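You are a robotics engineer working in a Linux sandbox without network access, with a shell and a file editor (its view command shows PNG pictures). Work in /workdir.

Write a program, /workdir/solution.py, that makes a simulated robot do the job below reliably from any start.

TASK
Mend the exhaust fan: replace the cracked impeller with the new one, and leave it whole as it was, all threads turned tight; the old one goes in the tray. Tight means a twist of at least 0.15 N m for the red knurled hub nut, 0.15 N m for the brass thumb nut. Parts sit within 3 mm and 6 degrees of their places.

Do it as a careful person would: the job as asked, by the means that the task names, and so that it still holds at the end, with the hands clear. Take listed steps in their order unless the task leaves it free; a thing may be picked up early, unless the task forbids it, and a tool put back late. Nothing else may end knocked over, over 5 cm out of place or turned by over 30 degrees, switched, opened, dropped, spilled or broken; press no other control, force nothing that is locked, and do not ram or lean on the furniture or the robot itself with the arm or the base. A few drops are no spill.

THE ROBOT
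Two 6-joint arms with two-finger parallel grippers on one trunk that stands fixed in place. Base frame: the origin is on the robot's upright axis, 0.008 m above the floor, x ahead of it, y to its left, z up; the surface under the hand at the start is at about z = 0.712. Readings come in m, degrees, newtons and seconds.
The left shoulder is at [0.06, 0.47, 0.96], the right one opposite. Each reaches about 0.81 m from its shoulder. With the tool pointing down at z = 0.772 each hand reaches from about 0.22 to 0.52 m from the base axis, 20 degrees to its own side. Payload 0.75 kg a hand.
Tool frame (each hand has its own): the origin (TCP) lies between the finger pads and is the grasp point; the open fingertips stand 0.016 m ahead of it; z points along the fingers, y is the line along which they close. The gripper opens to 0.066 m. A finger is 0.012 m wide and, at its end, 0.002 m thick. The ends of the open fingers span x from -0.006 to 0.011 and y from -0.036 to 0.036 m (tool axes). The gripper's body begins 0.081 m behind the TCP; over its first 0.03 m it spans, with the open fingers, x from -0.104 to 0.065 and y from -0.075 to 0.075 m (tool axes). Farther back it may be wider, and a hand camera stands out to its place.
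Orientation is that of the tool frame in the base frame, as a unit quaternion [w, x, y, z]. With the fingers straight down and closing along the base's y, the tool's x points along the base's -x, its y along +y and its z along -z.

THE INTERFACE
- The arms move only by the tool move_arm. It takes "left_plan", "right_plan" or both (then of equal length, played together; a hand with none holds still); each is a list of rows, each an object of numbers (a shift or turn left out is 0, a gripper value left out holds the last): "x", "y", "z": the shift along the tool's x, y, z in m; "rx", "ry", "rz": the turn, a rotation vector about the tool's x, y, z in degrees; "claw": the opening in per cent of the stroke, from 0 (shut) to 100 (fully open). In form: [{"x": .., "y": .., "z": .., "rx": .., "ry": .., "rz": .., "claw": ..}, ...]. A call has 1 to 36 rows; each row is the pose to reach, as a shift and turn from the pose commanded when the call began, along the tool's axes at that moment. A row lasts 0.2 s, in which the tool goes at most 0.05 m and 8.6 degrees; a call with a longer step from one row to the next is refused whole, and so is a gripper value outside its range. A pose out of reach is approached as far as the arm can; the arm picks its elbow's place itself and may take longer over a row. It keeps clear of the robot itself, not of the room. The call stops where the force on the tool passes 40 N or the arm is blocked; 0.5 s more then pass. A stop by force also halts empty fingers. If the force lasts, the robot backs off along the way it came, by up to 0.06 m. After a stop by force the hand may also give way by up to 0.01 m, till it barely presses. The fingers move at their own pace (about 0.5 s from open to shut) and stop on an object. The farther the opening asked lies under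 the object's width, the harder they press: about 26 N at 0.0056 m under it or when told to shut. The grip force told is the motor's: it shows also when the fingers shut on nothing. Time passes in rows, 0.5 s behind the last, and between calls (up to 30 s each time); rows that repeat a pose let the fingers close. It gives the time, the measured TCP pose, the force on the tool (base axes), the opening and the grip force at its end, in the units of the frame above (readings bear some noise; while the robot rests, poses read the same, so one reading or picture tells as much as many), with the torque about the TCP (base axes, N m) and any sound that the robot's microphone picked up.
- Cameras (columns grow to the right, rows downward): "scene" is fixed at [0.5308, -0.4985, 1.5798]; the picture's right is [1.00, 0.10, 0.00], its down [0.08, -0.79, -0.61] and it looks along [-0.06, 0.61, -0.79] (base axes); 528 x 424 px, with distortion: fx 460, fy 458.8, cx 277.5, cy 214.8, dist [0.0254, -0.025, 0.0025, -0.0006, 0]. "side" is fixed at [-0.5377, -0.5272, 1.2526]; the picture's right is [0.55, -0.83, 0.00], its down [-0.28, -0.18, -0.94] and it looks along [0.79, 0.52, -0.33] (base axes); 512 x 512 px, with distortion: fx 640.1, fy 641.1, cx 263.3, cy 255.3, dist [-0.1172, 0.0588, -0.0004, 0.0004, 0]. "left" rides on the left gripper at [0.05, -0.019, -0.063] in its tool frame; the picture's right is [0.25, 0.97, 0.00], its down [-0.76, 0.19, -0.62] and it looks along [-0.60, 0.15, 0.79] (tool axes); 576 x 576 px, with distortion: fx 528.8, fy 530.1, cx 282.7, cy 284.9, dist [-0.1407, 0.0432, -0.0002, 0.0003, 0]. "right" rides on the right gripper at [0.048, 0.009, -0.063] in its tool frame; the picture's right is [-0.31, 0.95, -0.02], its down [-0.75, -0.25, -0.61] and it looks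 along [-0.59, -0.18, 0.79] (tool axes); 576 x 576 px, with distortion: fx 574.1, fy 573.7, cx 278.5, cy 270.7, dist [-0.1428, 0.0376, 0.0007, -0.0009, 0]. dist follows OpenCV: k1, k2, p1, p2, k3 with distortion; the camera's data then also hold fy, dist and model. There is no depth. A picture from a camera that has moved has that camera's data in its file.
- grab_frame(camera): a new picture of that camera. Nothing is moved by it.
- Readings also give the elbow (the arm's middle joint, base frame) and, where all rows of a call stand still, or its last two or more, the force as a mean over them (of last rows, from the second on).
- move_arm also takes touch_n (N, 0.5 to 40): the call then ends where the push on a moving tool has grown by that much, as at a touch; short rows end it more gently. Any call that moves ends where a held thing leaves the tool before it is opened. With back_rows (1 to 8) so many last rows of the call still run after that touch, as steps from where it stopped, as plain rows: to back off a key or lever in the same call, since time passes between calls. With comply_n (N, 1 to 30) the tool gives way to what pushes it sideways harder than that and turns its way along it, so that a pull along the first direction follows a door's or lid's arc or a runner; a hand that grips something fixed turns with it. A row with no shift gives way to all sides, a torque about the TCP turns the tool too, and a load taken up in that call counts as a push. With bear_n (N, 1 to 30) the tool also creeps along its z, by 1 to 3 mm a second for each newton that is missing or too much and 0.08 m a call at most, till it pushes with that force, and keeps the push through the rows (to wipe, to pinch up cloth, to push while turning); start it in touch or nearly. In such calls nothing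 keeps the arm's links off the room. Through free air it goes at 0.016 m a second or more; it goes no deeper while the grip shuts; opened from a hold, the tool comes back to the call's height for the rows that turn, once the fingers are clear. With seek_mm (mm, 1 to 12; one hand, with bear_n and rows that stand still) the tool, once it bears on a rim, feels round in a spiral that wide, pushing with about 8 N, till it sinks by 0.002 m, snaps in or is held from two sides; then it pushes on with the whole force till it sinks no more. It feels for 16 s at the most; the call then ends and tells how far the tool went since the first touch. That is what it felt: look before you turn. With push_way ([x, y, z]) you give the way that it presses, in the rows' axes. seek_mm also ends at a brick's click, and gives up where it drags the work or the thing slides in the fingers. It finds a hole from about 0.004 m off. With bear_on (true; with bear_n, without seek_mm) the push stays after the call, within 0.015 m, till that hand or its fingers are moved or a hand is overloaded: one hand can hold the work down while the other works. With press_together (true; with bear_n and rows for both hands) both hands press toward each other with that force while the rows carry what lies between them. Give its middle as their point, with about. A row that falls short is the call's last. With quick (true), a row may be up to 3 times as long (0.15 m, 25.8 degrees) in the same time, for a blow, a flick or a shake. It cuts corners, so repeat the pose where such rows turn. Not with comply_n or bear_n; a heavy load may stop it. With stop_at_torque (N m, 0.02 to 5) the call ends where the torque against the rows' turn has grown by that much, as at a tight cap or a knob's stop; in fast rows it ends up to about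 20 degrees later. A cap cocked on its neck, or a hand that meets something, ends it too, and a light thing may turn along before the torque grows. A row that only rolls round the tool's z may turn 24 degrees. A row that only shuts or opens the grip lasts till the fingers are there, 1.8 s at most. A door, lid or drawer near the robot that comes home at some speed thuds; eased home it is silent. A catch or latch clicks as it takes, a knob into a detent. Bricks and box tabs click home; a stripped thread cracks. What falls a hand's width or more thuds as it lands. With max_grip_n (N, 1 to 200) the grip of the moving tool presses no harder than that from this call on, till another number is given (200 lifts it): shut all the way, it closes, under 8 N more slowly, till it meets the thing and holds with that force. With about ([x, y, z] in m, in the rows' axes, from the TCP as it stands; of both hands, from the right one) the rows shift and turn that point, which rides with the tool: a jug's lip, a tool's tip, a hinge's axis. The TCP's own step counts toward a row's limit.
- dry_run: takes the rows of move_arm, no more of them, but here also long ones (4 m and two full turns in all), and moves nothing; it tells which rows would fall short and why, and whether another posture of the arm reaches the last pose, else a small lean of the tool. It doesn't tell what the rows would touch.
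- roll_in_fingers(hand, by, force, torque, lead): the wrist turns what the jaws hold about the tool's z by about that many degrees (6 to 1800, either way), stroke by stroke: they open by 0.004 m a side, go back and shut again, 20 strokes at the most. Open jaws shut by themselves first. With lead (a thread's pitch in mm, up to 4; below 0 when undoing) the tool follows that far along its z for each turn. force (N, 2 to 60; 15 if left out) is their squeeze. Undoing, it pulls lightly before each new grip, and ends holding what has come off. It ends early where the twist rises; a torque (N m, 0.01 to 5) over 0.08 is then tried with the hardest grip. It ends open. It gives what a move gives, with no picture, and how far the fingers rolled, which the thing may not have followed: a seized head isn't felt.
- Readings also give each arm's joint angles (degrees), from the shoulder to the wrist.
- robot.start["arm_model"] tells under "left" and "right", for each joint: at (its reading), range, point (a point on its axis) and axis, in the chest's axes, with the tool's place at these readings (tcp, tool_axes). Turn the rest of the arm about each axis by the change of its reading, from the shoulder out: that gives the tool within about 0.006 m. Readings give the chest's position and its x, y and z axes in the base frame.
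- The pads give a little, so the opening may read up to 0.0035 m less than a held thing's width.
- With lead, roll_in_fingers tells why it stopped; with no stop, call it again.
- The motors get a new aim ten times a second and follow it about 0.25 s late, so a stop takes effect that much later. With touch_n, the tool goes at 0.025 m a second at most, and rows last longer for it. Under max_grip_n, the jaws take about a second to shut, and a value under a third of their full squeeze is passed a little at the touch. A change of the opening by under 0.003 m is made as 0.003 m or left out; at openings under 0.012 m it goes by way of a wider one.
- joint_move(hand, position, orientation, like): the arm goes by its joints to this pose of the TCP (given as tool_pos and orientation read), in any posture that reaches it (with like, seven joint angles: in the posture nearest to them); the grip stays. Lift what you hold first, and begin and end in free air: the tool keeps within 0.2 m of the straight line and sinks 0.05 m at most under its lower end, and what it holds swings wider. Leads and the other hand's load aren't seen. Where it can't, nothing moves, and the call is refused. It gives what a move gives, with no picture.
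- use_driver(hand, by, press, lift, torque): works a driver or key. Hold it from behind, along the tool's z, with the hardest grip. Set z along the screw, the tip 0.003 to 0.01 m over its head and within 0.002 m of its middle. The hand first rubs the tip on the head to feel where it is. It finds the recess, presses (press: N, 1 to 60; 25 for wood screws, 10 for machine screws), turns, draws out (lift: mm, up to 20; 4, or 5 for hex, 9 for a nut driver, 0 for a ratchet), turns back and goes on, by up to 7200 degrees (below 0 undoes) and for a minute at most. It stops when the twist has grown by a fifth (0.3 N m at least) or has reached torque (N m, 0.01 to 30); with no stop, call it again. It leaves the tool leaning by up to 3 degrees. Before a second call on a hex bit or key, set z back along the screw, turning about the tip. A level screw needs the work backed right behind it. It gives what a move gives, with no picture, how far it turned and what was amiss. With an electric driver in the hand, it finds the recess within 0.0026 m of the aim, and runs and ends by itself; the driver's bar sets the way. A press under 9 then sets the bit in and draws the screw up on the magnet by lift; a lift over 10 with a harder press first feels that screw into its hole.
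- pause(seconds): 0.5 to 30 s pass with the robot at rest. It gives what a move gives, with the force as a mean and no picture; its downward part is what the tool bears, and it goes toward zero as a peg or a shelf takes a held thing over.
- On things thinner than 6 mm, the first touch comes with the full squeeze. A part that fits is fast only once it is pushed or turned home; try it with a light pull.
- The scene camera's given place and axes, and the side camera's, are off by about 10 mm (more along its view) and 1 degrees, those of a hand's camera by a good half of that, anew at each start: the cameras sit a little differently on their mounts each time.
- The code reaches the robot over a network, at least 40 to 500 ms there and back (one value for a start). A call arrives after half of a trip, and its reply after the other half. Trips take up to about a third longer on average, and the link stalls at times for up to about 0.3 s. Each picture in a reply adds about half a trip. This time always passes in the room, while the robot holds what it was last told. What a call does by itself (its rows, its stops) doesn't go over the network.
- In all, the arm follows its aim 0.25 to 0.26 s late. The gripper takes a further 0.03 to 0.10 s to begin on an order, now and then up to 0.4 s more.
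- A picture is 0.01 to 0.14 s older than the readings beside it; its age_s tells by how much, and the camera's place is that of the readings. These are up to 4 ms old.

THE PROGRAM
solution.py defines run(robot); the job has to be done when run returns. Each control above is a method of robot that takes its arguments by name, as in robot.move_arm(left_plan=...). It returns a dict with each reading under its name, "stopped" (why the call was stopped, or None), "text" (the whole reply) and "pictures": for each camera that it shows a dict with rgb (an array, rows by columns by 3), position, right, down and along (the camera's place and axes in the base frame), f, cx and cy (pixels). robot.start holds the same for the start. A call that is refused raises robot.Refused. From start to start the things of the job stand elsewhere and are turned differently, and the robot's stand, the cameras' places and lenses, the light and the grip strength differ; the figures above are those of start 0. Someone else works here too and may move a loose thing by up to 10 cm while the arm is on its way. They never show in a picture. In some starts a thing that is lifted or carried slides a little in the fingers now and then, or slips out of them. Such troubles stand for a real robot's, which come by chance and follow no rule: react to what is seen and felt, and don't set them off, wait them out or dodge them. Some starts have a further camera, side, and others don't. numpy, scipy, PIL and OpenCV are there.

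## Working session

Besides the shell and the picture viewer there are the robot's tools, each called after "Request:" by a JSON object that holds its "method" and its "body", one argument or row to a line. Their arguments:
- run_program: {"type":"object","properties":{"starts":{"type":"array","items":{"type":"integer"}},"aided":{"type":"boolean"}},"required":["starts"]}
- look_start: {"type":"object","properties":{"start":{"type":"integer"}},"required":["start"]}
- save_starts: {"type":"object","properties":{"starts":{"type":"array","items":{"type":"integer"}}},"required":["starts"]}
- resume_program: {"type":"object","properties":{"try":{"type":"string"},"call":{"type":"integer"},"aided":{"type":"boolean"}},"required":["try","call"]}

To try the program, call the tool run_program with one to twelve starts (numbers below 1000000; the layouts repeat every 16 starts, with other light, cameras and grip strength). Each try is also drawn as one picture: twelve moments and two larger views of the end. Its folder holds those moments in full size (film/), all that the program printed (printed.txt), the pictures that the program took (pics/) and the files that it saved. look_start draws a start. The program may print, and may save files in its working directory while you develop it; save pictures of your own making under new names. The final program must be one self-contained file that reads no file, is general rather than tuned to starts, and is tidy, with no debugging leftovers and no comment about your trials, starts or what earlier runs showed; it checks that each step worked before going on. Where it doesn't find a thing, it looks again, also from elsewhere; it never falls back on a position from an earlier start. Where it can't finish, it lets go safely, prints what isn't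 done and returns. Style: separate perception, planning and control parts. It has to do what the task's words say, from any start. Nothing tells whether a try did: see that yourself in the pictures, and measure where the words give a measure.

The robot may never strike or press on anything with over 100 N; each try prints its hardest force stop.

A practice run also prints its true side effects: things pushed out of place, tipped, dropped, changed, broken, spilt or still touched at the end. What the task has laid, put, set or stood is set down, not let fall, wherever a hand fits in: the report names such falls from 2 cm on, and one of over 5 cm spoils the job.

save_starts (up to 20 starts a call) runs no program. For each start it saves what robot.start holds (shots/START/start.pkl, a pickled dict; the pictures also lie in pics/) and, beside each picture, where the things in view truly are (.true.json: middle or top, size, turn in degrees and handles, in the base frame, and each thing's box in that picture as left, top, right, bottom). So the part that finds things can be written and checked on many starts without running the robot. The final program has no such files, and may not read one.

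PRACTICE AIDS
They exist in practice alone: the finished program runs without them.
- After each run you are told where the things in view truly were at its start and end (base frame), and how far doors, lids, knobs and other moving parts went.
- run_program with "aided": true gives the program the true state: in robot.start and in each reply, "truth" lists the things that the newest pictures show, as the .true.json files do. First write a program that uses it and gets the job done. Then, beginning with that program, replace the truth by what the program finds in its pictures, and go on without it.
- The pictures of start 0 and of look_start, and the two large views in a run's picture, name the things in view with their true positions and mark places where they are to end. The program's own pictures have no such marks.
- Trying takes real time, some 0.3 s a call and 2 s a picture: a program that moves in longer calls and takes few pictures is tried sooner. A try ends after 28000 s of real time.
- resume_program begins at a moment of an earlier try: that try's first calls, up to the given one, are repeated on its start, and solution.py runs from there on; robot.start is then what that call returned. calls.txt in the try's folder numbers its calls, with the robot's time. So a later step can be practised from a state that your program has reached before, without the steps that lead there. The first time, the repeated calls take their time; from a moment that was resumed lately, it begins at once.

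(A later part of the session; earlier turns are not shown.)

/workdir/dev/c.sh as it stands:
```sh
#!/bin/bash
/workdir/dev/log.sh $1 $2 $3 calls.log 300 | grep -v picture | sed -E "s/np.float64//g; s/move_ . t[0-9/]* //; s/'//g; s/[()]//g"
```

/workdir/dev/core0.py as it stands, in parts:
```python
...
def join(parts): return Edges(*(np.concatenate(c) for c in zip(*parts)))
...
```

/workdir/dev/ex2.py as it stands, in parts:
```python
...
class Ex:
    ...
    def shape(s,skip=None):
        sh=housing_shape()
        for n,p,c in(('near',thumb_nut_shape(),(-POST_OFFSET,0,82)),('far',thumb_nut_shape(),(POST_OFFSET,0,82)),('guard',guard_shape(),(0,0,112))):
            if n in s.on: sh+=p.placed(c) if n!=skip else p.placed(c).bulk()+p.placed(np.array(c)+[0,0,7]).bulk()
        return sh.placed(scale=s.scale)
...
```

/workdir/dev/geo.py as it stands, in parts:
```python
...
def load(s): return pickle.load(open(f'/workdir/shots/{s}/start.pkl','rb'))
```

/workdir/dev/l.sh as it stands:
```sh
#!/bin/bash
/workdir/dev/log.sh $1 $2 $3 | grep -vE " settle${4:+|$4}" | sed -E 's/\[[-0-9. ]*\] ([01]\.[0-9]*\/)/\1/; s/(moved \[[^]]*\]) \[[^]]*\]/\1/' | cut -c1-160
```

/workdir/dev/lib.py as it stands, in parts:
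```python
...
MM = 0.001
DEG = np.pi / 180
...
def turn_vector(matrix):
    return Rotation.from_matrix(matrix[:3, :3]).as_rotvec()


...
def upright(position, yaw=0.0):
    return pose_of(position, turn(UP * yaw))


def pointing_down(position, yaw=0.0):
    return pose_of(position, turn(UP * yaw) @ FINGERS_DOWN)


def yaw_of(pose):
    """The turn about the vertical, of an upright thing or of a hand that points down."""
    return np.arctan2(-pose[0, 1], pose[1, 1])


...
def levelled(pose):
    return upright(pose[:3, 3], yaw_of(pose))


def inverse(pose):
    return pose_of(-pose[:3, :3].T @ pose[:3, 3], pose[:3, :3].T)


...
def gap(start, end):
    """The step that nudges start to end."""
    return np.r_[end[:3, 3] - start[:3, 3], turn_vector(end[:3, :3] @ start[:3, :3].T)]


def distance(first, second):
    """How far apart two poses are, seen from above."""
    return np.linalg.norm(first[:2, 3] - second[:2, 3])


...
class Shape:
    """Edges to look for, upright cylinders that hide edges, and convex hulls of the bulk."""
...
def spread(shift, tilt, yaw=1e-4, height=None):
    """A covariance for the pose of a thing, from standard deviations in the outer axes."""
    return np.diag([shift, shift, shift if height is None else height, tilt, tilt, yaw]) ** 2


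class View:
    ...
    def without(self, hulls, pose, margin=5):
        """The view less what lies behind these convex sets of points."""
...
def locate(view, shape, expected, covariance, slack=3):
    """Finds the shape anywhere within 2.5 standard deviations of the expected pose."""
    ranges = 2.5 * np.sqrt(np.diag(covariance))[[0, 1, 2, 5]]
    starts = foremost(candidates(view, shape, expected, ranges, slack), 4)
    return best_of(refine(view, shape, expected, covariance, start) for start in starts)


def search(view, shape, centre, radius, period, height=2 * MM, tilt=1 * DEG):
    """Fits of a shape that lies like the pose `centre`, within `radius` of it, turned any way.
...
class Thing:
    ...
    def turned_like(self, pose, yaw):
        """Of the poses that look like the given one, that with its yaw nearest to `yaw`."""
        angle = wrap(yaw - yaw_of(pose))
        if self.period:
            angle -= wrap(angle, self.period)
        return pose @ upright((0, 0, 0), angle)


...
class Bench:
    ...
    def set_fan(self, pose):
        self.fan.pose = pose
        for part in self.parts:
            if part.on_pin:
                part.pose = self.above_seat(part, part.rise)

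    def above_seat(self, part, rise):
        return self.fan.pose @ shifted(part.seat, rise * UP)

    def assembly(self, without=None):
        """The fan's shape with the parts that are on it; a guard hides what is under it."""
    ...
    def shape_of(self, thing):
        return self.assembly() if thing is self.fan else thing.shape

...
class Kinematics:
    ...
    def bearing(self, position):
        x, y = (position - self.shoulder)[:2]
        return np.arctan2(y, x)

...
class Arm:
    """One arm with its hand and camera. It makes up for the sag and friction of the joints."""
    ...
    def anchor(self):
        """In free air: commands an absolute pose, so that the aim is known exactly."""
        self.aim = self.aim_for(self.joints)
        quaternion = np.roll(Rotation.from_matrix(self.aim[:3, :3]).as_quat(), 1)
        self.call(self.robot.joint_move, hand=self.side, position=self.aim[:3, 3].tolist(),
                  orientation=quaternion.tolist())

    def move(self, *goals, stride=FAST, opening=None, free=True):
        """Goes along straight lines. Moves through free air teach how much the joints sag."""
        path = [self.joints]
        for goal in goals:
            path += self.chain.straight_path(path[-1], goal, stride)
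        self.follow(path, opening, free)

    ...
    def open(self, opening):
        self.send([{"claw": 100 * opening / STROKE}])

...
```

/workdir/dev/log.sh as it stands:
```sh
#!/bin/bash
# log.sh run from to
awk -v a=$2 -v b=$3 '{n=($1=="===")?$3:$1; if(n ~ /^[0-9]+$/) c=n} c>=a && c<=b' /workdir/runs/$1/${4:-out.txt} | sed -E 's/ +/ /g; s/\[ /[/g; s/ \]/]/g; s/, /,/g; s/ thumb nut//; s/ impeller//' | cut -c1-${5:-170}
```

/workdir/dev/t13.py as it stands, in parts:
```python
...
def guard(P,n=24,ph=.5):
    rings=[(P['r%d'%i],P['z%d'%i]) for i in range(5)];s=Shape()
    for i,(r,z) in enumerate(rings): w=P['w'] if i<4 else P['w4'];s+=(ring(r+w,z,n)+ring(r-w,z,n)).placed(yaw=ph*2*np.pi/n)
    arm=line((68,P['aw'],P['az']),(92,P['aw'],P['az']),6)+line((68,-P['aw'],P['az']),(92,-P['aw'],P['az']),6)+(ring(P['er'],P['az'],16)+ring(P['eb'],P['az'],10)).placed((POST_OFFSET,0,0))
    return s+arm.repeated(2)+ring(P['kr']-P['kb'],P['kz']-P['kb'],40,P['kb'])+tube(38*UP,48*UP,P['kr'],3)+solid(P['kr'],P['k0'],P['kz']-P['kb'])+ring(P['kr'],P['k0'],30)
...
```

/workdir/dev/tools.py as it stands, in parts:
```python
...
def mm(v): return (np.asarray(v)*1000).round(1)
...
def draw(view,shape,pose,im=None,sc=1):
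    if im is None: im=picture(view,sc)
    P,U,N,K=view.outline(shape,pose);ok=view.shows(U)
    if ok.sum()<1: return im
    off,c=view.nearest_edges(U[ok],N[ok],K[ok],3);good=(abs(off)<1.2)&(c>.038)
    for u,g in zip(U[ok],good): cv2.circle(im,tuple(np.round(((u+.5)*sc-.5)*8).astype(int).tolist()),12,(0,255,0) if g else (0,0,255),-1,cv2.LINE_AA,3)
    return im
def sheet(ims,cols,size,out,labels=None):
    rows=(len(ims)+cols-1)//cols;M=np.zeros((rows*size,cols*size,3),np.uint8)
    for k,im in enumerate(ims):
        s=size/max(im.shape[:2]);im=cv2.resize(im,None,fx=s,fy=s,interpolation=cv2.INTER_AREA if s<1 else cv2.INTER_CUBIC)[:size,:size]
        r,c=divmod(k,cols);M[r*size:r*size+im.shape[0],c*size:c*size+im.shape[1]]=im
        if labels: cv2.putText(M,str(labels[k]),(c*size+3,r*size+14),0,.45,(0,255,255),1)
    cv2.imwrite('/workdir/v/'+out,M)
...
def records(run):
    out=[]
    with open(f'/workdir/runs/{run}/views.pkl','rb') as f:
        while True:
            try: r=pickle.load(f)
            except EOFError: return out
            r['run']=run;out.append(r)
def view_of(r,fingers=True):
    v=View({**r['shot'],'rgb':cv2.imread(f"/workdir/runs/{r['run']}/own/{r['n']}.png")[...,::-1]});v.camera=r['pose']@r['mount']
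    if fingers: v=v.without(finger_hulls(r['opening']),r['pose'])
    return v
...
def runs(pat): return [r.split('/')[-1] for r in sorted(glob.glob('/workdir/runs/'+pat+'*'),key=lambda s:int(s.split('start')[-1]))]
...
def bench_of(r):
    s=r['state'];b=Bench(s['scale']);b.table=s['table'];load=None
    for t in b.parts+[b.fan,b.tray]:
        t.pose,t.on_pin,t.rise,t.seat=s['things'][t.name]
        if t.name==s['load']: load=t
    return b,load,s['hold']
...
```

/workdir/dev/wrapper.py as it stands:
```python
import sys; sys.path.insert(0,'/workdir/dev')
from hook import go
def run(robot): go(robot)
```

View /workdir/v/a.png

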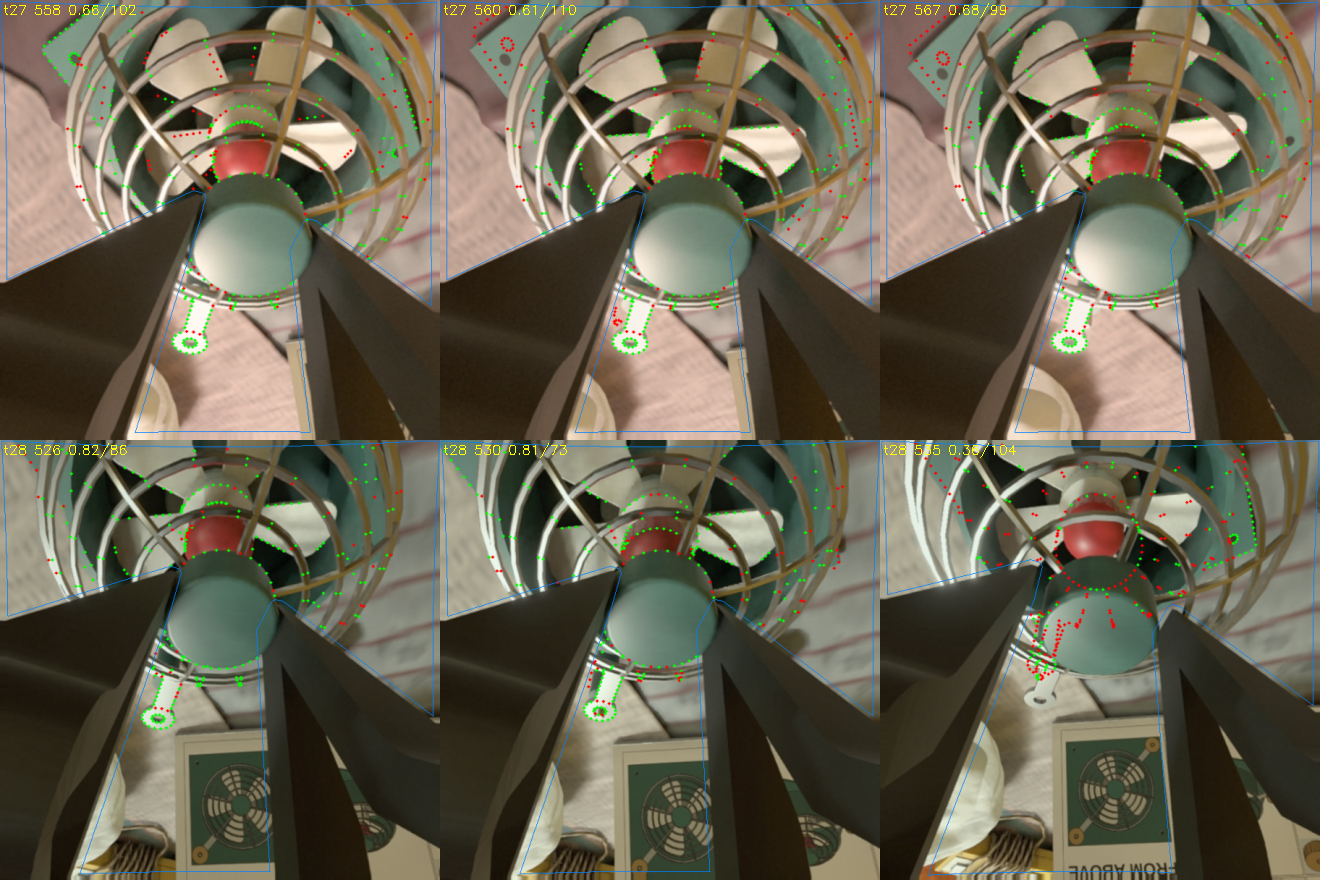

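```bash
cd /workdir/dev && cat > t36.py <<'E'
from tools import *
import lib
def hubonly(b):
    s=b.new.shape;return (Shape(s.edges[20:],s.solids,s.hulls))
for run in runs('026'):
  R=[r for r in records(run) if r['state']]
  G=[k for k,r in enumerate(R) if r['state']['load']=='guard' and r['state']['things']['new impeller'][1] and distance(r['pose'],r['state']['things']['fan'][0])<.02][:3]
  if not G: continue
  print(run)
  for var in('blades','none','masked'):
    s='  %-7s'%var;b=bench_of(R[G[0]])[0]
    k=max(k for k in range(G[0]) if distance(R[k]['pose'],b.fan.pose)<.02);v=view_of(R[k]);full=b.new.shape
    b.new.shape=hubonly(b);f=locate(v,b.assembly(),levelled(b.fan.pose),spread(2.5*MM,.5*DEG,2*DEG),4);b.set_fan(f.pose)
    g=locate(v.without(b.hub_nut.shape.hulls,b.hub_nut.pose).without(b.collar.shape.hulls,b.collar.pose),full,b.new.pose,spread(.5*MM,.5*DEG,3*DEG),4);b.new.seat=upright(b.new.seat[:3,3],yaw_of(g.pose)-yaw_of(f.pose))
    if var=='blades': b.new.shape=full
    for j,k in enumerate(G):
      r=R[k];v=view_of(r);h=locate(v,b.guard.shape,r['pose']@r['state']['hold'],spread(1.5*MM,2*DEG,2*DEG),4);v=v.without(b.guard.shape.hulls,h.pose)
      if var=='masked': v=v.without(full.hulls[:5],b.above_seat(b.new,0))
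      f=locate(v,b.assembly(),levelled(b.fan.pose),spread([4,2,1.5][j]*MM,.5*DEG,[2.3,1.1,.9][j]*DEG,[1.2,.3,.3][j]*MM),4);dy=gap(b.fan.pose,f.pose)[5];b.set_fan(f.pose)
      o=inverse(b.above_seat(b.guard,0))@b.guard.turned_like(h.pose,yaw_of(f.pose))
      s+=' | %.2f/%3d d%4.1f x%4.1f y%4.1f w%4.1f'%(*f[2:],dy/DEG,*mm(o[:2,3]),yaw_of(o)/DEG)
    print(s,'z%.1f'%(o[2,3]*1000),'sd',(np.sqrt(np.diag(f.covariance))[[0,1,5]]/[MM,MM,DEG]).round(2))
E
python t36.py
```

```text
026_start16
  blades  | 0.88/ 89 d 0.0 x-1.6 y 0.3 w 0.0 | 0.86/ 86 d-0.1 x 0.9 y-0.4 w-2.6 | 0.85/ 90 d 0.0 x 1.3 y 0.1 w-3.0 z14.5 sd [0.14 0.13 0.09]
  none    | 0.82/ 67 d-0.1 x-1.6 y 0.3 w 0.1 | 0.84/ 69 d-0.0 x 0.9 y-0.4 w-2.6 | 0.78/ 65 d 0.0 x 1.3 y 0.1 w-3.0 z14.5 sd [0.16 0.23 0.16]
  masked  | 0.41/ 30 d-4.4 x-9.4 y-6.6 w 4.4 | 0.48/ 22 d-0.0 x-5.4 y-2.7 w 1.7 | 0.57/ 26 d 3.2 x-1.1 y-1.2 w-1.9 z15.2 sd [0.24 0.28 0.21]
026_start18
  blades  | 0.89/ 87 d 0.1 x 2.3 y-0.8 w-0.3 | 0.81/ 73 d 0.1 x-0.0 y-0.1 w-1.3 | 0.76/ 71 d-0.0 x 0.1 y 1.2 w-1.3 z9.6 sd [0.13 0.14 0.1 ]
  none    | 0.77/ 54 d 0.5 x 2.3 y-0.9 w-0.7 | 0.71/ 45 d-0.2 x 0.1 y-0.1 w-1.4 | 0.63/ 42 d-0.1 x 0.2 y 1.2 w-1.3 z9.4 sd [0.22 0.25 0.14]
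  masked  | 0.91/ 31 d 0.3 x 1.9 y-1.0 w-0.5 | 0.88/ 22 d-0.5 x 0.1 y-0.4 w-1.0 | 0.88/ 23 d 0.1 x 0.2 y 0.9 w-1.1 z9.3 sd [0.26 0.3  0.15]
026_start19
  blades  | 0.84/117 d 0.2 x-0.5 y-1.8 w-0.7 | 0.81/109 d 0.0 x-1.0 y-0.7 w-0.4 | 0.84/110 d-0.2 x 0.7 y-0.5 w-0.2 z11.0 sd [0.11 0.09 0.09]
  none    | 0.82/ 80 d 0.1 x-0.5 y-1.9 w-0.7 | 0.77/ 80 d-0.0 x-0.9 y-0.7 w-0.4 | 0.85/ 84 d-0.2 x 0.8 y-0.5 w-0.0 z11.0 sd [0.16 0.13 0.14]
  masked  | 0.82/ 47 d 0.1 x-0.6 y-2.0 w-0.6 | 0.83/ 55 d-0.0 x-1.0 y-0.9 w-0.3 | 0.84/ 56 d-0.2 x 0.7 y-0.7 w 0.0 z10.9 sd [0.15 0.12 0.12]
026_start20
  blades  | 0.80/111 d 0.0 x-3.8 y 0.6 w 0.1 | 0.82/107 d 0.1 x-2.1 y-0.2 w-0.0 | 0.83/115 d 0.0 x 0.1 y-0.1 w 0.1 z10.3 sd [0.08 0.07 0.06]
  none    | 0.79/ 84 d 0.0 x-3.7 y 0.6 w 0.1 | 0.81/ 82 d 0.1 x-2.1 y-0.2 w 0.0 | 0.80/ 82 d 0.1 x 0.2 y-0.2 w 0.1 z10.2 sd [0.09 0.08 0.07]
  masked  | 0.86/ 59 d 0.0 x-3.7 y 0.5 w 0.1 | 0.89/ 55 d 0.1 x-2.1 y-0.3 w 0.0 | 0.88/ 56 d 0.1 x 0.1 y-0.2 w 0.1 z10.2 sd [0.09 0.08 0.07]
026_start22
  blades  | 0.72/ 78 d 0.3 x-1.7 y-0.2 w-0.4 | 0.62/ 70 d 0.0 x-1.2 y 0.4 w-0.0 | 0.73/ 75 d-0.1 x 0.4 y 0.6 w-0.2 z11.0 sd [0.18 0.13 0.13]
  none    | 0.68/ 65 d 0.1 x-1.2 y-0.1 w-0.1 | 0.60/ 52 d-0.1 x-1.1 y 0.4 w 0.3 | 0.72/ 55 d 0.1 x 0.8 y 0.7 w-0.1 z10.9 sd [0.29 0.19 0.18]
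  masked  | 0.80/ 45 d-0.0 x-1.5 y-0.4 w-0.0 | 0.67/ 32 d-0.1 x-1.5 y-0.0 w 0.5 | 0.83/ 29 d 0.2 x 0.6 y 0.5 w 0.0 z11.0 sd [0.27 0.22 0.19]
026_start24
  blades  | 0.74/ 91 d-0.0 x-2.9 y-0.2 w-0.8 | 0.78/ 98 d 0.1 x-0.4 y 0.2 w-0.2 | 0.86/107 d-0.1 x 0.0 y 0.0 w-0.1 z10.2 sd [0.13 0.08 0.08]
  none    | 0.73/ 65 d-0.1 x-2.9 y-0.2 w-0.7 | 0.79/ 74 d 0.1 x-0.4 y 0.2 w-0.1 | 0.89/ 82 d-0.1 x 0.0 y-0.0 w-0.0 z10.3 sd [0.13 0.08 0.09]
  masked  | 0.80/ 36 d-0.1 x-3.0 y-0.2 w-0.7 | 0.93/ 42 d 0.1 x-0.3 y 0.1 w-0.1 | 0.93/ 41 d-0.1 x-0.1 y-0.0 w-0.0 z10.3 sd [0.14 0.09 0.1 ]
026_start26
  blades  | 0.85/151 d 0.1 x-2.4 y-0.5 w-0.1 | 0.75/106 d-0.1 x 0.0 y-0.1 w-0.1 | 0.81/110 d-0.0 x-0.2 y-0.4 w-0.2 z8.6 sd [0.1  0.09 0.07]
  none    | 0.87/121 d 0.1 x-2.1 y-0.4 w-0.1 | 0.73/ 74 d-0.1 x 0.5 y-0.0 w-0.1 | 0.76/ 74 d 0.0 x-0.0 y-0.4 w-0.2 z8.8 sd [0.12 0.09 0.09]
  masked  | 0.92/ 78 d 0.1 x-2.4 y-0.5 w-0.0 | 0.82/ 47 d-0.1 x 0.1 y-0.1 w-0.1 | 0.92/ 60 d 0.0 x-0.1 y-0.5 w-0.2 z8.7 sd [0.11 0.09 0.09]
026_start27
  blades  | 0.80/136 d 0.1 x-2.7 y-0.6 w 0.2 | 0.85/137 d-0.0 x-1.3 y-0.5 w 0.3 | 0.86/130 d 0.0 x 0.8 y 0.4 w-4.7 z14.1 sd [0.08 0.09 0.06]
  none    | 0.79/ 92 d 0.1 x-2.5 y-0.4 w 0.2 | 0.82/ 86 d-0.0 x-1.2 y-0.4 w 0.2 | 0.87/ 96 d-0.0 x 1.0 y 0.4 w-4.7 z14.3 sd [0.09 0.1  0.07]
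  masked  | 0.86/ 61 d 0.1 x-2.6 y-0.5 w 0.2 | 0.92/ 60 d-0.0 x-1.0 y-0.5 w 0.2 | 0.96/ 69 d-0.0 x 1.0 y 0.4 w-4.7 z14.3 sd [0.09 0.1  0.07]
026_start28
  blades  | 0.87/113 d-0.0 x-3.0 y 0.3 w 0.2 | 0.87/ 90 d 0.2 x 1.0 y 0.4 w-0.8 | 0.88/ 82 d-0.2 x-0.5 y 0.6 w-0.5 z10.2 sd [0.16 0.09 0.09]
  none    | 0.83/ 77 d-0.2 x-2.9 y 0.2 w 0.4 | 0.82/ 58 d 0.2 x 1.1 y 0.4 w-0.6 | 0.85/ 55 d-0.1 x-0.5 y 0.6 w-0.4 z10.1 sd [0.29 0.11 0.11]
  masked  | 0.86/ 44 d-0.2 x-3.1 y 0.1 w 0.4 | 0.85/ 28 d 0.2 x 1.0 y 0.2 w-0.6 | 0.93/ 28 d-0.1 x-0.5 y 0.5 w-0.4 z10.1 sd [0.31 0.12 0.12]
026_start30
  blades  | 0.82/ 66 d 0.1 x-0.2 y 0.1 w 0.1 | 0.84/ 66 d 0.1 x 0.0 y 0.7 w 0.2 | 0.85/ 69 d 0.1 x-0.5 y 1.0 w-3.0 z14.0 sd [0.11 0.13 0.1 ]
  none    | 0.80/ 56 d 0.0 x-0.2 y 0.1 w 0.1 | 0.81/ 54 d 0.0 x 0.0 y 0.6 w 0.2 | 0.81/ 50 d 0.1 x-0.5 y 1.0 w-2.9 z14.1 sd [0.14 0.19 0.13]
  masked  | 0.95/ 19 d 0.1 x-0.6 y 0.0 w 0.1 | 0.85/ 22 d 0.0 x 0.2 y 0.7 w 0.2 | 0.86/ 25 d 0.1 x-0.4 y 1.0 w-2.9 z14.1 sd [0.15 0.21 0.14]
026_start31
  blades  | 0.84/106 d 0.0 x-1.8 y 0.1 w 0.3 | 0.81/ 94 d-0.0 x-0.4 y-0.9 w-1.6 | 0.86/ 96 d-0.1 x 1.2 y-0.6 w-1.9 z14.4 sd [0.14 0.12 0.09]
  none    | 0.79/ 77 d-0.0 x-1.9 y 0.2 w 0.3 | 0.79/ 72 d-0.2 x-0.5 y-0.9 w-1.4 | 0.81/ 72 d 0.1 x 1.2 y-0.6 w-1.8 z14.4 sd [0.2  0.21 0.16]
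  masked  | 0.90/ 37 d-0.0 x-1.6 y 0.1 w 0.3 | 0.94/ 30 d-0.1 x-0.3 y-0.9 w-1.4 | 0.94/ 31 d 0.1 x 1.2 y-0.7 w-1.8 z14.4 sd [0.21 0.21 0.15]
```

```bash
cd /workdir/dev && cat > t37.py <<'E'
from tools import *
def hubonly(s): return Shape(s.edges[20:],s.solids,s.hulls)
for name in('collar','hub nut'):
 for run in runs('026'):
  R=[r for r in records(run) if r['state']]
  G=[k for k,r in enumerate(R) if r['state']['load']==name and r['state']['things']['new impeller'][1] and distance(r['pose'],r['state']['things']['fan'][0])<.02][:3]
  if not G: continue
  out={}
  for var in('blades','none'):
    b,p,_=bench_of(R[G[0]]);out[var]=[]
    if var=='none': b.new.shape=hubonly(b.new.shape)
    for j,k in enumerate(G):
      r=R[k];v=view_of(r);h=locate(v,p.shape,r['pose']@r['state']['hold'],spread(1.5*MM,2*DEG),4);v=v.without(p.shape.hulls,h.pose)
      f=locate(v,b.assembly(),levelled(b.fan.pose),spread([4,2,1.5][j]*MM,.5*DEG,[.5,.25,.25][j]*DEG,[1.2,.3,.3][j]*MM),4);b.set_fan(f.pose)
      o=inverse(b.above_seat(p,0))@h.pose;out[var].append((o[:3,3],f))
  print(name,run[9:],' | '.join('%.2f/%d>%.2f/%d d%s'%(*a[1][2:],*c[1][2:],mm(c[0]-a[0])[:2]) for a,c in zip(out['blades'][1:],out['none'][1:])),mm(out['blades'][-1][0]),mm(out['none'][-1][0]))
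E
python t37.py | sed -E 's/ +/ /g'; cd ..; dev/l.sh 026_start23 377 410 "press|moved"; dev/c.sh 026_start23 402 409
```

```text
collar 16 0.87/127>0.87/79 d[0. 0.] | 0.88/115>0.91/67 d[-0. 0.] [ 0.7 0.2 17.8] [ 0.7 0.2 18. ]
collar 18 0.87/116>0.85/69 d[0. 0.] | 0.90/100>0.95/57 d[0. 0.1] [-0.4 0.3 13.3] [-0.4 0.3 13.1]
collar 19 0.82/150>0.85/94 d[-0. 0.] | 0.81/130>0.85/75 d[ 0. -0.] [ 0.2 0.2 14.9] [ 0.2 0.2 14.9]
collar 20 0.87/166>0.90/107 d[0.1 0.1] | 0.91/139>0.90/74 d[0.1 0.1] [ 0.4 0.3 14.1] [ 0.5 0.4 14.1]
collar 22 0.91/124>0.87/72 d[ 0. -0.] | 0.89/97>0.92/49 d[0.1 0. ] [-0.7 -0.1 13.6] [-0.6 -0.1 13.5]
collar 24 0.80/155>0.88/123 d[-0. -0.] | 0.71/124>0.87/103 d[-0. -0.] [ 0.1 -0.3 14.1] [ 0. -0.3 14.1]
collar 26 0.91/209>0.91/138 d[0.1 0. ] | 0.87/163>0.89/100 d[0.1 0. ] [ 0.2 -0.3 14.3] [ 0.4 -0.3 14.2]
collar 27 0.72/157>0.86/117 d[0.1 0.2] | 0.76/129>0.87/83 d[0.1 0.2] [ 0.2 -0.2 13.2] [ 0.3 0. 13. ]
collar 28 0.92/155>0.94/106 d[0. 0.] | 0.90/128>0.90/79 d[-0. 0.] [ 0.3 -0. 12.4] [ 0.3 -0. 12.3]
collar 30 0.89/82>0.89/59 d[ 0.1 -0.1] | 0.92/73>0.94/46 d[ 0.1 -0. ] [ 0.6 0.4 13.5] [ 0.7 0.4 13.5]
collar 31 0.73/111>0.90/94 d[ 0. -0.1] | 0.75/94>0.85/67 d[ 0.1 -0.1] [-0.2 -0.2 12.8] [-0.2 -0.2 12.4]
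hub nut 16 0.67/115>0.89/102 d[-0. 0.1] | 0.65/109>0.82/94 d[-0.1 -0. ] [ 0.2 -0.1 7.1] [ 0.1 -0.1 7.1]
hub nut 18 0.84/128>0.84/92 d[0. 0.] | 0.66/100>0.77/79 d[ 0.1 -0. ] [-0.6 -0.1 5.5] [-0.6 -0.1 5.9]
hub nut 19 0.84/205>0.84/151 d[0. 0.1] | 0.87/187>0.88/136 d[0. 0.] [ 0.1 -0.1 8. ] [ 0.1 -0. 8. ]
hub nut 20 0.76/173>0.82/134 d[-0. 0.1] | 0.77/158>0.81/114 d[ 0.1 -0.2] [-0.2 0.3 8.3] [-0. 0. 8.4]
hub nut 22 0.75/136>0.71/92 d[ 0.1 -0. ] | 0.77/102>0.76/66 d[ 0.1 -0. ] [-0.5 -0.2 5.6] [-0.4 -0.2 5.7]
hub nut 24 0.81/175>0.83/130 d[ 0. -0.] | 0.90/128>0.87/78 d[0.1 0.1] [ 0. -0.1 6.7] [ 0.1 -0. 6.8]
hub nut 26 0.87/243>0.86/184 d[0.1 0.1] | 0.84/198>0.77/130 d[0.3 0.1] [-0.3 -0. 6.9] [-0. 0.1 6.9]
hub nut 27 0.56/155>0.84/173 d[ 0.2 -0.1] | 0.60/128>0.82/125 d[0.5 0. ] [-0.2 -0. 6.4] [ 0.3 -0. 6.2]
hub nut 28 0.88/214>0.88/168 d[-0.3 -0. ] | 0.87/163>0.86/117 d[-0.1 -0. ] [0. 0.1 6.4] [-0.1 0.1 6.3]
hub nut 30 0.70/78>0.63/56 d[-0.2 -0.2] | 0.71/63>0.66/49 d[0. 0.1] [0.5 0.5 8.2] [0.6 0.5 8.3]
hub nut 31 0.71/124>0.79/107 d[ 0. -0.] | 0.71/96>0.82/77 d[ 0.5 -0. ] [-0.3 0.1 6. ] [0.2 0.1 6.2]
=== STEP 377 lay the cracked in the tray (986s)
377 carry_over l cracked [273. -4.5 711.7]
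377 pick_up l cracked -8 0
377 approach l cracked -8 0
379 see cracked [0.2 -0.3 -0.1] 0.93/115 T[603,398,710] y-57 t0
381 see cracked [-0.2 0.2 -0.4] 0.90/113 T[603,398,710] y-57 t0
383 see cracked [0.3 0.2 0.2] 0.88/97 T[603,398,710] y-57 t0
383 take l cracked -8 0
386 set_down l [273. -4.5 711.7]
388 held [0. -0.5 0.2] 0.86/79 w30.9 F[-1. 0.5 0.2] T[282,-5,725] y-114 t1
388 lower l [274. -6.9 745.5]
390 let_go l
394 see cracked [-0.1 -0.2 -0.2] 0.90/111 T[283,-8,710] y-114 t0
394 carry_over l cracked [221.1 -187.6 711.7]
395 find r tray
397 scan tray 0.81/106
397 pick_up r cracked 65 0
397 approach r cracked 65 0
399 see cracked [-0.7 -0.5 0.1] 0.93/137 T[283,-8,710] y-114 t0
401 see cracked [-0.3 -0.1 0.1] 0.88/123 T[283,-8,710] y-114 t0
403 see cracked [0.2 -0.4 -0.3] 0.80/104 T[283,-8,710] y-114 t0
403 take r cracked 65 0
406 set_down r [223.1 -185.5 715.7]
Setback: the hand does not get there.
410 carry_over r cracked [223.1 -185.5 711.7]
410 set_down r [223.1 -185.5 715.7]
Setback: the hand does not get there.
402 9 {z: 28.4} [283.5 1.1 741.7] j7 -2.7 F [-2.1,-4.2,0.3] Tz 0.0 w 46.0 0.1 
404 6 {} [284.1 3.7 741.9] j7 -2.8 F [0.0,0.4,-1.2] Tz 0.02 w 46.0 0.0 
405 1 {claw: 0} {max_grip_n: 20} [283.8 2.9 741.9] j7 -2.8 F [-0.33,-0.33,-0.23] Tz -0.01 w 31.1 18.3 
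406 7 {z: -14.2} [283.6 2.6 753.3] j7 -2.8 F [1.4,3.2,-1.2] Tz 0.02 w 31.1 18.3 
407 16 {x: 183.7,y: -18.7,z: -5.5,rz: 4.5} [234.4 -173.4 765.4] j7 -2.8 F [0.8,0.2,0.6] Tz -0.01 w 31.1 18.5 ["right hand out of reach,approached as far as the arm can: row 13 row 13: the arm would meet the robots body; short by 0.005 m and 0.0 degrees"]
408 joint r t829/1042 1 {} [234. -173.3 765.1] j7 -3.4 F [-1.0,-0.4,-0.7] Tz 0.02 w 31.1 19.2 
409 13 {x: -2.5,y: -2.1,z: -106.5} [232.7 -174.7 871.7] j7 -3.3 F [-1.2,-1.3,-0.5] Tz 0.03 w 31.1 19.0 
```

```bash
cd /workdir && cat > solution.py <<'E'
import sys; sys.path.insert(0,'/workdir/dev')
from tools import *
def run(robot):
    sys.stdout=open('out.txt','w',buffering=1);first=[2]
    def ok(a,P):
        s=inverse(a.aim)@P;row=dict(zip(('x','y','z','rx','ry','rz'),np.r_[s[:3,3],turn_vector(s)/DEG].tolist()))
        t0=time.time();r=robot.dry_run(**{a.side+'_plan':[row]})
        key=r['text'][:25]
        if key not in seen: seen.add(key);print({k:v for k,v in r.items() if k!='pictures'},time.time()-t0)
        return 'short' not in r['text'] or 'no row' in r['text']
    seen=set()
    for side,ys in(('right',(-.3,-.18,0)),('left',(0.1,))):
        a=Arm(robot,side);a.anchor()
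        if side=='left': r.move(pointing_down((.34,-.42,1.03)))
        r=a
        for y in ys:
            out=[]
            for h in(-150,-120,-90,-60,-30,0,30,60,90,120,150):
                h=h*DEG+round(a.chain.bearing(np.array([.25,y,0]))/(30*DEG))*30*DEG
                a.move(pointing_down((.33,y,.93),h))
                lo,hi=.1,.3
                for k in range(6):
                    m=(lo+hi)/2
                    if ok(a,pointing_down((m,y,.75),h)): hi=m
                    else: lo=m
                out.append('%d:%d'%(round(h/DEG),hi*1000))
            print(side,y,' '.join(out))
E
```

```text
(no output)
```

Request:
{"method": "run_program", "body": {
  "starts": [7],
  "aided": true
}}

```text
start 7: the program ran to its end; ended at 197 s after 318 calls; force stops 0; side effects: none; picture: runs/027_start7/film.png
truly, at the start (base frame, m): new impeller middle [0.298, -0.027, 0.724], turned 65.0 degrees; wire guard middle [0.36, 0.172, 0.792], turned -38.0 degrees; red knurled hub nut middle [0.36, 0.172, 0.787], turned -83.0 degrees; brass thumb nut middle [0.285, 0.23, 0.779], turned -83.0 degrees; brass thumb nut middle [0.434, 0.114, 0.779], turned -83.0 degrees; cracked impeller middle [0.36, 0.169, 0.754], turned -83.0 degrees; fan scrap top [0.234, -0.183, 0.715], turned -117.0 degrees; green exhaust fan middle [0.36, 0.172, 0.749], turned -83.0 degrees; tray middle [0.234, -0.183, 0.721], turned -117.0 degrees; see-through carrier bag middle [0.459, -0.215, 0.769]; wide yellow tape roll middle [0.494, -0.097, 0.739], turned -97.0 degrees; batten holder middle [0.442, -0.159, 0.731], turned -97.0 degrees; batten holder middle [0.432, -0.227, 0.731], turned -97.0 degrees; ceiling rose middle [0.522, -0.213, 0.765], turned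 -97.0 degrees; ceiling rose middle [0.548, -0.146, 0.727], turned -97.0 degrees; junction box middle [0.529, -0.217, 0.73], turned -117.0 degrees
truly, at the end (base frame, m): new impeller middle [0.298, -0.027, 0.724], turned 65.0 degrees; wire guard middle [0.36, 0.172, 0.792], turned -38.0 degrees; red knurled hub nut middle [0.36, 0.172, 0.787], turned -83.0 degrees; brass thumb nut middle [0.285, 0.23, 0.779], turned -83.0 degrees; brass thumb nut middle [0.434, 0.114, 0.779], turned -83.0 degrees; cracked impeller middle [0.36, 0.169, 0.754], turned -83.0 degrees; fan scrap top [0.234, -0.183, 0.715], turned -117.0 degrees; green exhaust fan middle [0.36, 0.172, 0.749], turned -83.0 degrees; lead's lamp holder middle [0.421, -0.425, 0.727], turned 112.0 degrees; lamp holder push bar middle [0.422, -0.428, 0.727], slid to -0.003 (shut -0.003, open 0.003); wide yellow tape roll middle [0.494, -0.097, 0.739], turned -97.0 degrees; holder box middle [0.456, -0.543, 0.742], turned -97.0 degrees; screw box middle [0.431, -0.299, 0.727], turned -92.0 degrees; batten holder middle [0.442, -0.159, 0.731], turned -97.0 degrees; green lead middle [0.594, -0.415, 0.766]; drill bit box middle [0.561, -0.399, 0.734], turned -97.0 degrees
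truly, parts that move: lamp holder push bar slides from -3 (shut) to 3 (open) mm: -3 at the start, -3 to -3 on the way, -3 at the end
```

```bash
cd /workdir && cut -c1-500 runs/027_start7/out.txt
```

```text
{'stopped': None, 'text': "right hand would fall short: row 1 (row 1: the arm would meet the robot's body; short by 0.064 m and 0.0 degrees; no clear posture reaches the last pose from here)", 'right hand would fall short': "row 1 (row 1: the arm would meet the robot's body; short by 0.064 m and 0.0 degrees; no clear posture reaches the last pose from here)", 'truth': [{'name': 'new impeller', 'centre': [0.298, -0.027, 0.724], 'size': [0.103, 0.105, 0.028], 'yaw': 65.0, 'tilt': 0, 'foot_top_z': 
{'stopped': None, 'text': 'every row is in reach', 'every row is in reach': '', 'truth': [{'name': 'new impeller', 'centre': [0.298, -0.027, 0.724], 'size': [0.103, 0.105, 0.028], 'yaw': 65.0, 'tilt': 0, 'foot_top_z': [0.71, 0.738]}, {'name': 'wire guard', 'centre': [0.36, 0.172, 0.792], 'size': [0.206, 0.125, 0.048], 'yaw': -38.0, 'tilt': 0, 'foot_top_z': [0.768, 0.815]}, {'name': 'red knurled hub nut', 'centre': [0.36, 0.172, 0.787], 'size': [0.024, 0.024, 0.019], 'yaw': -83.0, 'tilt': 0, 'foo
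right -0.3 -120:253 -90:253 -60:250 -30:231 0:243 30:240 60:250 90:253 120:253 150:231 180:215
right -0.18 -90:253 -60:250 -30:231 0:243 30:240 60:250 90:253 120:253 150:231 180:215 210:231
right 0 -90:253 -60:250 -30:231 0:243 30:240 60:250 90:253 120:253 150:231 180:215 210:231
{'stopped': None, 'text': "left hand would fall short: row 1 (row 1: the arm would meet the robot's body; short by 0.051 m and 0.0 degrees; no clear posture reaches the last pose from here)", 'left hand would fall short': "row 1 (row 1: the arm would meet the robot's body; short by 0.051 m and 0.0 degrees; no clear posture reaches the last pose from here)", 'truth': [{'name': 'new impeller', 'centre': [0.298, -0.027, 0.724], 'size': [0.103, 0.105, 0.028], 'yaw': 65.0, 'tilt': 0, 'foot_top_z': [0
left 0.1 -210:231 -180:215 -150:231 -120:253 -90:253 -60:250 -30:240 0:243 30:231 60:250 90:253
```

```bash
cd /workdir && cp dev/wrapper.py solution.py; dev/l.sh 026_start18 236 268 "press|moved"; dev/c.sh 026_start18 244 248; grep -n "Setback\|=== " runs/026_start18/out.txt | cut -c1-90 | sed -n 5,16p; for r in runs/0{15,22}_*; do grep -h -B1 "left the tool" $r/calls.log 2>/dev/null | sed -E "s/np.float64//g; s/'//g" | cut -c1-130 | sed "s|^|${r#runs/} |"; done
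```

```text
237 see far [-0.6 0.2 0.8] 0.92/71 T[515,128,794] y-27 t0 rise 6.05
243 see far [-0.1 -0.2 -0.2] 0.91/70 T[514,128,794] y-59 t0 rise 5.86
244 take l far 160
Setback: stopped in row 10 (left hand): the held thing left the tool; the commanded pose is now the measured one.
251 find l far
260 scan far 0.80/63
260 approach l far -30
262 see fan [-0.4 0.2 -0.] 0.27/6 T[447,217,726] y-107 t0
Setback: the fan is not where it was.
265 find l fan
267 scan fan 0.82/422
267 approach l far -38
244 6 {z: 1.8} [514.7 128.1 814.8] j7 -165.6 F [1.8,-1.2,-0.6] Tz 0.01 w 36.6 0.0 
245 6 {} [515. 127.7 818.5] j7 -165.5 F [-5.8,3.4,-0.4] Tz 0.04 w 36.6 0.1 
246 6 {z: 1.0} [514.6 129. 813.6] j7 -165.6 F [5.1,-3.2,0.1] Tz -0.01 w 36.6 0.1 
247 1 {claw: 0} {max_grip_n: 20} [514.8 129.2 813.1] j7 -165.4 F [5.59,-3.4,1.31] Tz -0.02 w 23.5 19.0 
248 14 {rz: -315.9} [516.9 132.3 813.6] j7 51.5 F [2.1,-0.7,-1.2] Tz -0.01 w 0.0 7.0 [stopped in row 10 left hand: the held thing left the tool; the commanded pose is now the measured one]
69:=== STEP 169 take off the far thumb nut (561s)
97:Setback: stopped in row 10 (left hand): the held thing left the tool; the commanded pos
103:Setback: the fan is not where it was.
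129:=== STEP 311 take off the guard (851s)
149:=== STEP 330 see how the impeller sits (883s)
152:=== STEP 333 take off the hub nut (887s)
185:=== STEP 403 take off the collar (1028s)
205:=== STEP 422 take off the cracked impeller (1058s)
226:=== STEP 444 fetch the new impeller (1094s)
227:=== STEP 445 fit the new impeller (1095s)
253:=== STEP 472 lay the cracked impeller in the tray (1138s)
285:=== STEP 512 fit the collar (1200s)
022_start14 877 move_ l t1490/1690 7 {z: -14.6}  [486.1 315.6 753.6] j7 2.4 F [2.8, 0.0, -1.3] Tz -0.03 w 22.1 17.5 
022_start14 878 move_ l t1492/1691 25 {x: -63.4, y: -162.3, z: -88.7, rx: -1.2, ry: 1.6, rz: -119.3}  [483.8 315.7 833.9] j7 2.3 F [1.3, -0.7,
022_start5 755 move_ l t1375/1543 2 {x: -3.9, z: 13.0}  [525.5 193.4 794.7] j7 166.0 F [-2.6, 1.1, 2.7] Tz 0.06 w 22.8 9.3 
022_start5 756 move_ l t1378/1547 5 {rz: (98.3)}  [522.1 188.7 793. ] j7 68.3 F [-3.3, 1.3, 0.4] Tz -0.01 w 8.4 0.1 [stopped in row 5 (left h
```

```bash
cd /workdir && dev/l.sh 026_start22 362 384 "press|moved" | cut -c1-90; python - <<'E'
import re,glob,collections,numpy as np
D=collections.defaultdict(list)
for f in glob.glob('/workdir/runs/026*/out.txt'):
    step='';bad=False
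    for l in open(f):
        if l.startswith('==='): step=' '.join(l.split()[3:-1]);bad=False
        if 'Setback' in l: bad=True
        m=re.search(r'(\d+) +(see [a-z ]+|held) \[.*?\] \[.*?\] (\d\.\d\d)/(\d+)',l)
        if m and not bad: D[step.replace('the ','').replace('near ','').replace('far ',''),m[2].replace('near ','').replace('far ','')].append((float(m[3]),int(m[4]),f.split('/')[-2][9:]+':'+m[1]))
for k,v in D.items():
    v.sort();c=min(v,key=lambda x:x[1])
    if v[0][0]<.68 or c[1]<35: print(k,len(v),'med %.2f/%d'%(np.median([x[0] for x in v]),np.median([x[1] for x in v])),v[:3],c)
E
```

```text
362 thread_on l new
364 held [-0.1 0.2 0.1] 0.90/82 w31.9 F[3.1 -1.7 -0.2] T[359,307,825] y-14 t1
364 see fan [-0.6 0.1 0.6] 0.88/45 T[354,309,725] y-86 t0
364 offset [2.7 68.5] travel 48.3
366 held [-0.1 0. 0.] 0.90/82 w31.9 F[1.4 -1.6 -0.8] T[357,309,812] y-14 t0
366 see fan [-0.5 0.2 -0.2] 0.94/31 T[354,309,725] y-86 t0
366 offset [0.8 56.1] travel 48.3
372 held [0.1 -0. 0.] 0.89/81 w31.9 F[1.1 -0.5 -1.3] T[357,309,799] y-14 t0
372 see fan [0.8 -0. -0.1] 0.86/19 T[354,309,725] y-86 t0
Setback: the fan is not where it was.
374 find l fan
376 held [0.4 -0.2 -0.3] 0.76/69 w31.9 F[-1.3 -0.2 -1.3] T[244,372,900] y-21 t11
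378 held [-0. -0. -0.] 0.66/60 w31.9 F[-0.4 -0.2 -0.6] T[253,220,897] y51 t12
381 held [-0. 0.3 0.2] 0.79/72 w31.9 F[0.5 0. -1.1] T[373,442,899] y-89 t12
383 held [-0.1 0.1 0.2] 0.86/78 w31.9 F[0.4 -0.5 0.6] T[332,357,900] y-13 t11
('take off guard', 'see fan') 36 med 0.74/96 [(0.62, 58, '18:322'), (0.63, 71, '22:237'), (0.64, 89, '20:225')] (0.62, 58, '18:322')
('take off guard', 'held') 36 med 0.80/127 [(0.59, 91, '18:324'), (0.64, 115, '20:225'), (0.64, 115, '20:227')] (0.59, 91, '18:324')
('take off collar', 'see fan') 36 med 0.92/158 [(0.65, 112, '24:321'), (0.7, 152, '24:323'), (0.82, 142, '27:326')] (0.96, 75, '30:311')
('take off cracked impeller', 'see fan') 36 med 0.90/62 [(0.69, 209, '24:333'), (0.76, 34, '20:346'), (0.77, 65, '20:348')] (0.76, 34, '20:346')
('take off cracked impeller', 'see cracked impeller') 36 med 0.88/112 [(0.56, 68, '24:337'), (0.57, 78, '24:335'), (0.8, 75, '30:328')] (0.56, 68, '24:337')
('fit new impeller', 'see fan') 49 med 0.87/63 [(0.72, 63, '30:368'), (0.72, 103, '27:381'), (0.74, 80, '23:376')] (0.86, 19, '22:372')
('fit hub nut', 'see hub nut') 96 med 0.85/83 [(0.09, 9, '22:455'), (0.2, 20, '26:429'), (0.68, 71, '30:491')] (0.09, 9, '22:455')
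('fit hub nut', 'see fan') 36 med 0.72/158 [(0.64, 134, '16:547'), (0.64, 192, '27:458'), (0.65, 108, '16:466')] (0.72, 64, '30:453')
('fit guard', 'see guard') 41 med 0.81/175 [(0.36, 78, '28:535'), (0.5, 106, '31:607'), (0.54, 115, '18:658')] (0.36, 78, '28:535')
('fit guard', 'held') 103 med 0.78/115 [(0.58, 103, '20:585'), (0.6, 87, '18:653'), (0.6, 107, '20:575')] (0.6, 87, '18:653')
('fit guard', 'see fan') 108 med 0.74/80 [(0.6, 79, '27:629'), (0.6, 80, '27:579'), (0.61, 108, '27:560')] (0.94, 34, '22:578')
('slide fan back', 'see guard') 4 med 0.70/143 [(0.66, 134, '24:827'), (0.68, 125, '22:816'), (0.72, 161, '24:825')] (0.68, 125, '22:816')
```

```bash
cd /workdir/dev && ./log.sh 026_start24 245 340 | grep -E "see cracked" | cut -c1-100; cat > t38.py <<'E'
"""overlay of one thing: run:n:key"""
from tools import *
ims=[];lab=[]
for a in sys.argv[1:]:
  run,n,key=a.split(':');r=[r for r in records(run) if r['n']==int(n)][0];b,load,hold=bench_of(r);t=getattr(b,key);v=view_of(r)
  if load and t is not load: v=v.without(load.shape.hulls,r['pose']@hold)
  f=locate(v,b.shape_of(t),r['pose']@hold if t is load else t.pose,spread(2.5*MM,1*DEG,2*DEG),4);im=draw(v,b.shape_of(t),f.pose);cv2.drawContours(im,cv2.findContours(v.free,1,1)[0],-1,(255,128,0),1)
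  ims.append(im);lab.append('%s %s %.2f/%d'%(run[-3:],n,*f[2:]))
sheet(ims,min(len(ims),3),440,'a.png',lab)
E
python t38.py 026_start22:372:fan 026_start24:335:old 026_start20:585:guard
```

```text
335 see cracked [0.1 -0. -0.4] [0.2 -0.2 -1.9] 0.57/78 T[407,172,754] y-56 t0 rise -0.39
337 see cracked [0.3 -0.3 -0.3] [-0.1 -0.5 -1.8] 0.56/68 T[407,172,754] y-56 t0 rise -0.73
```

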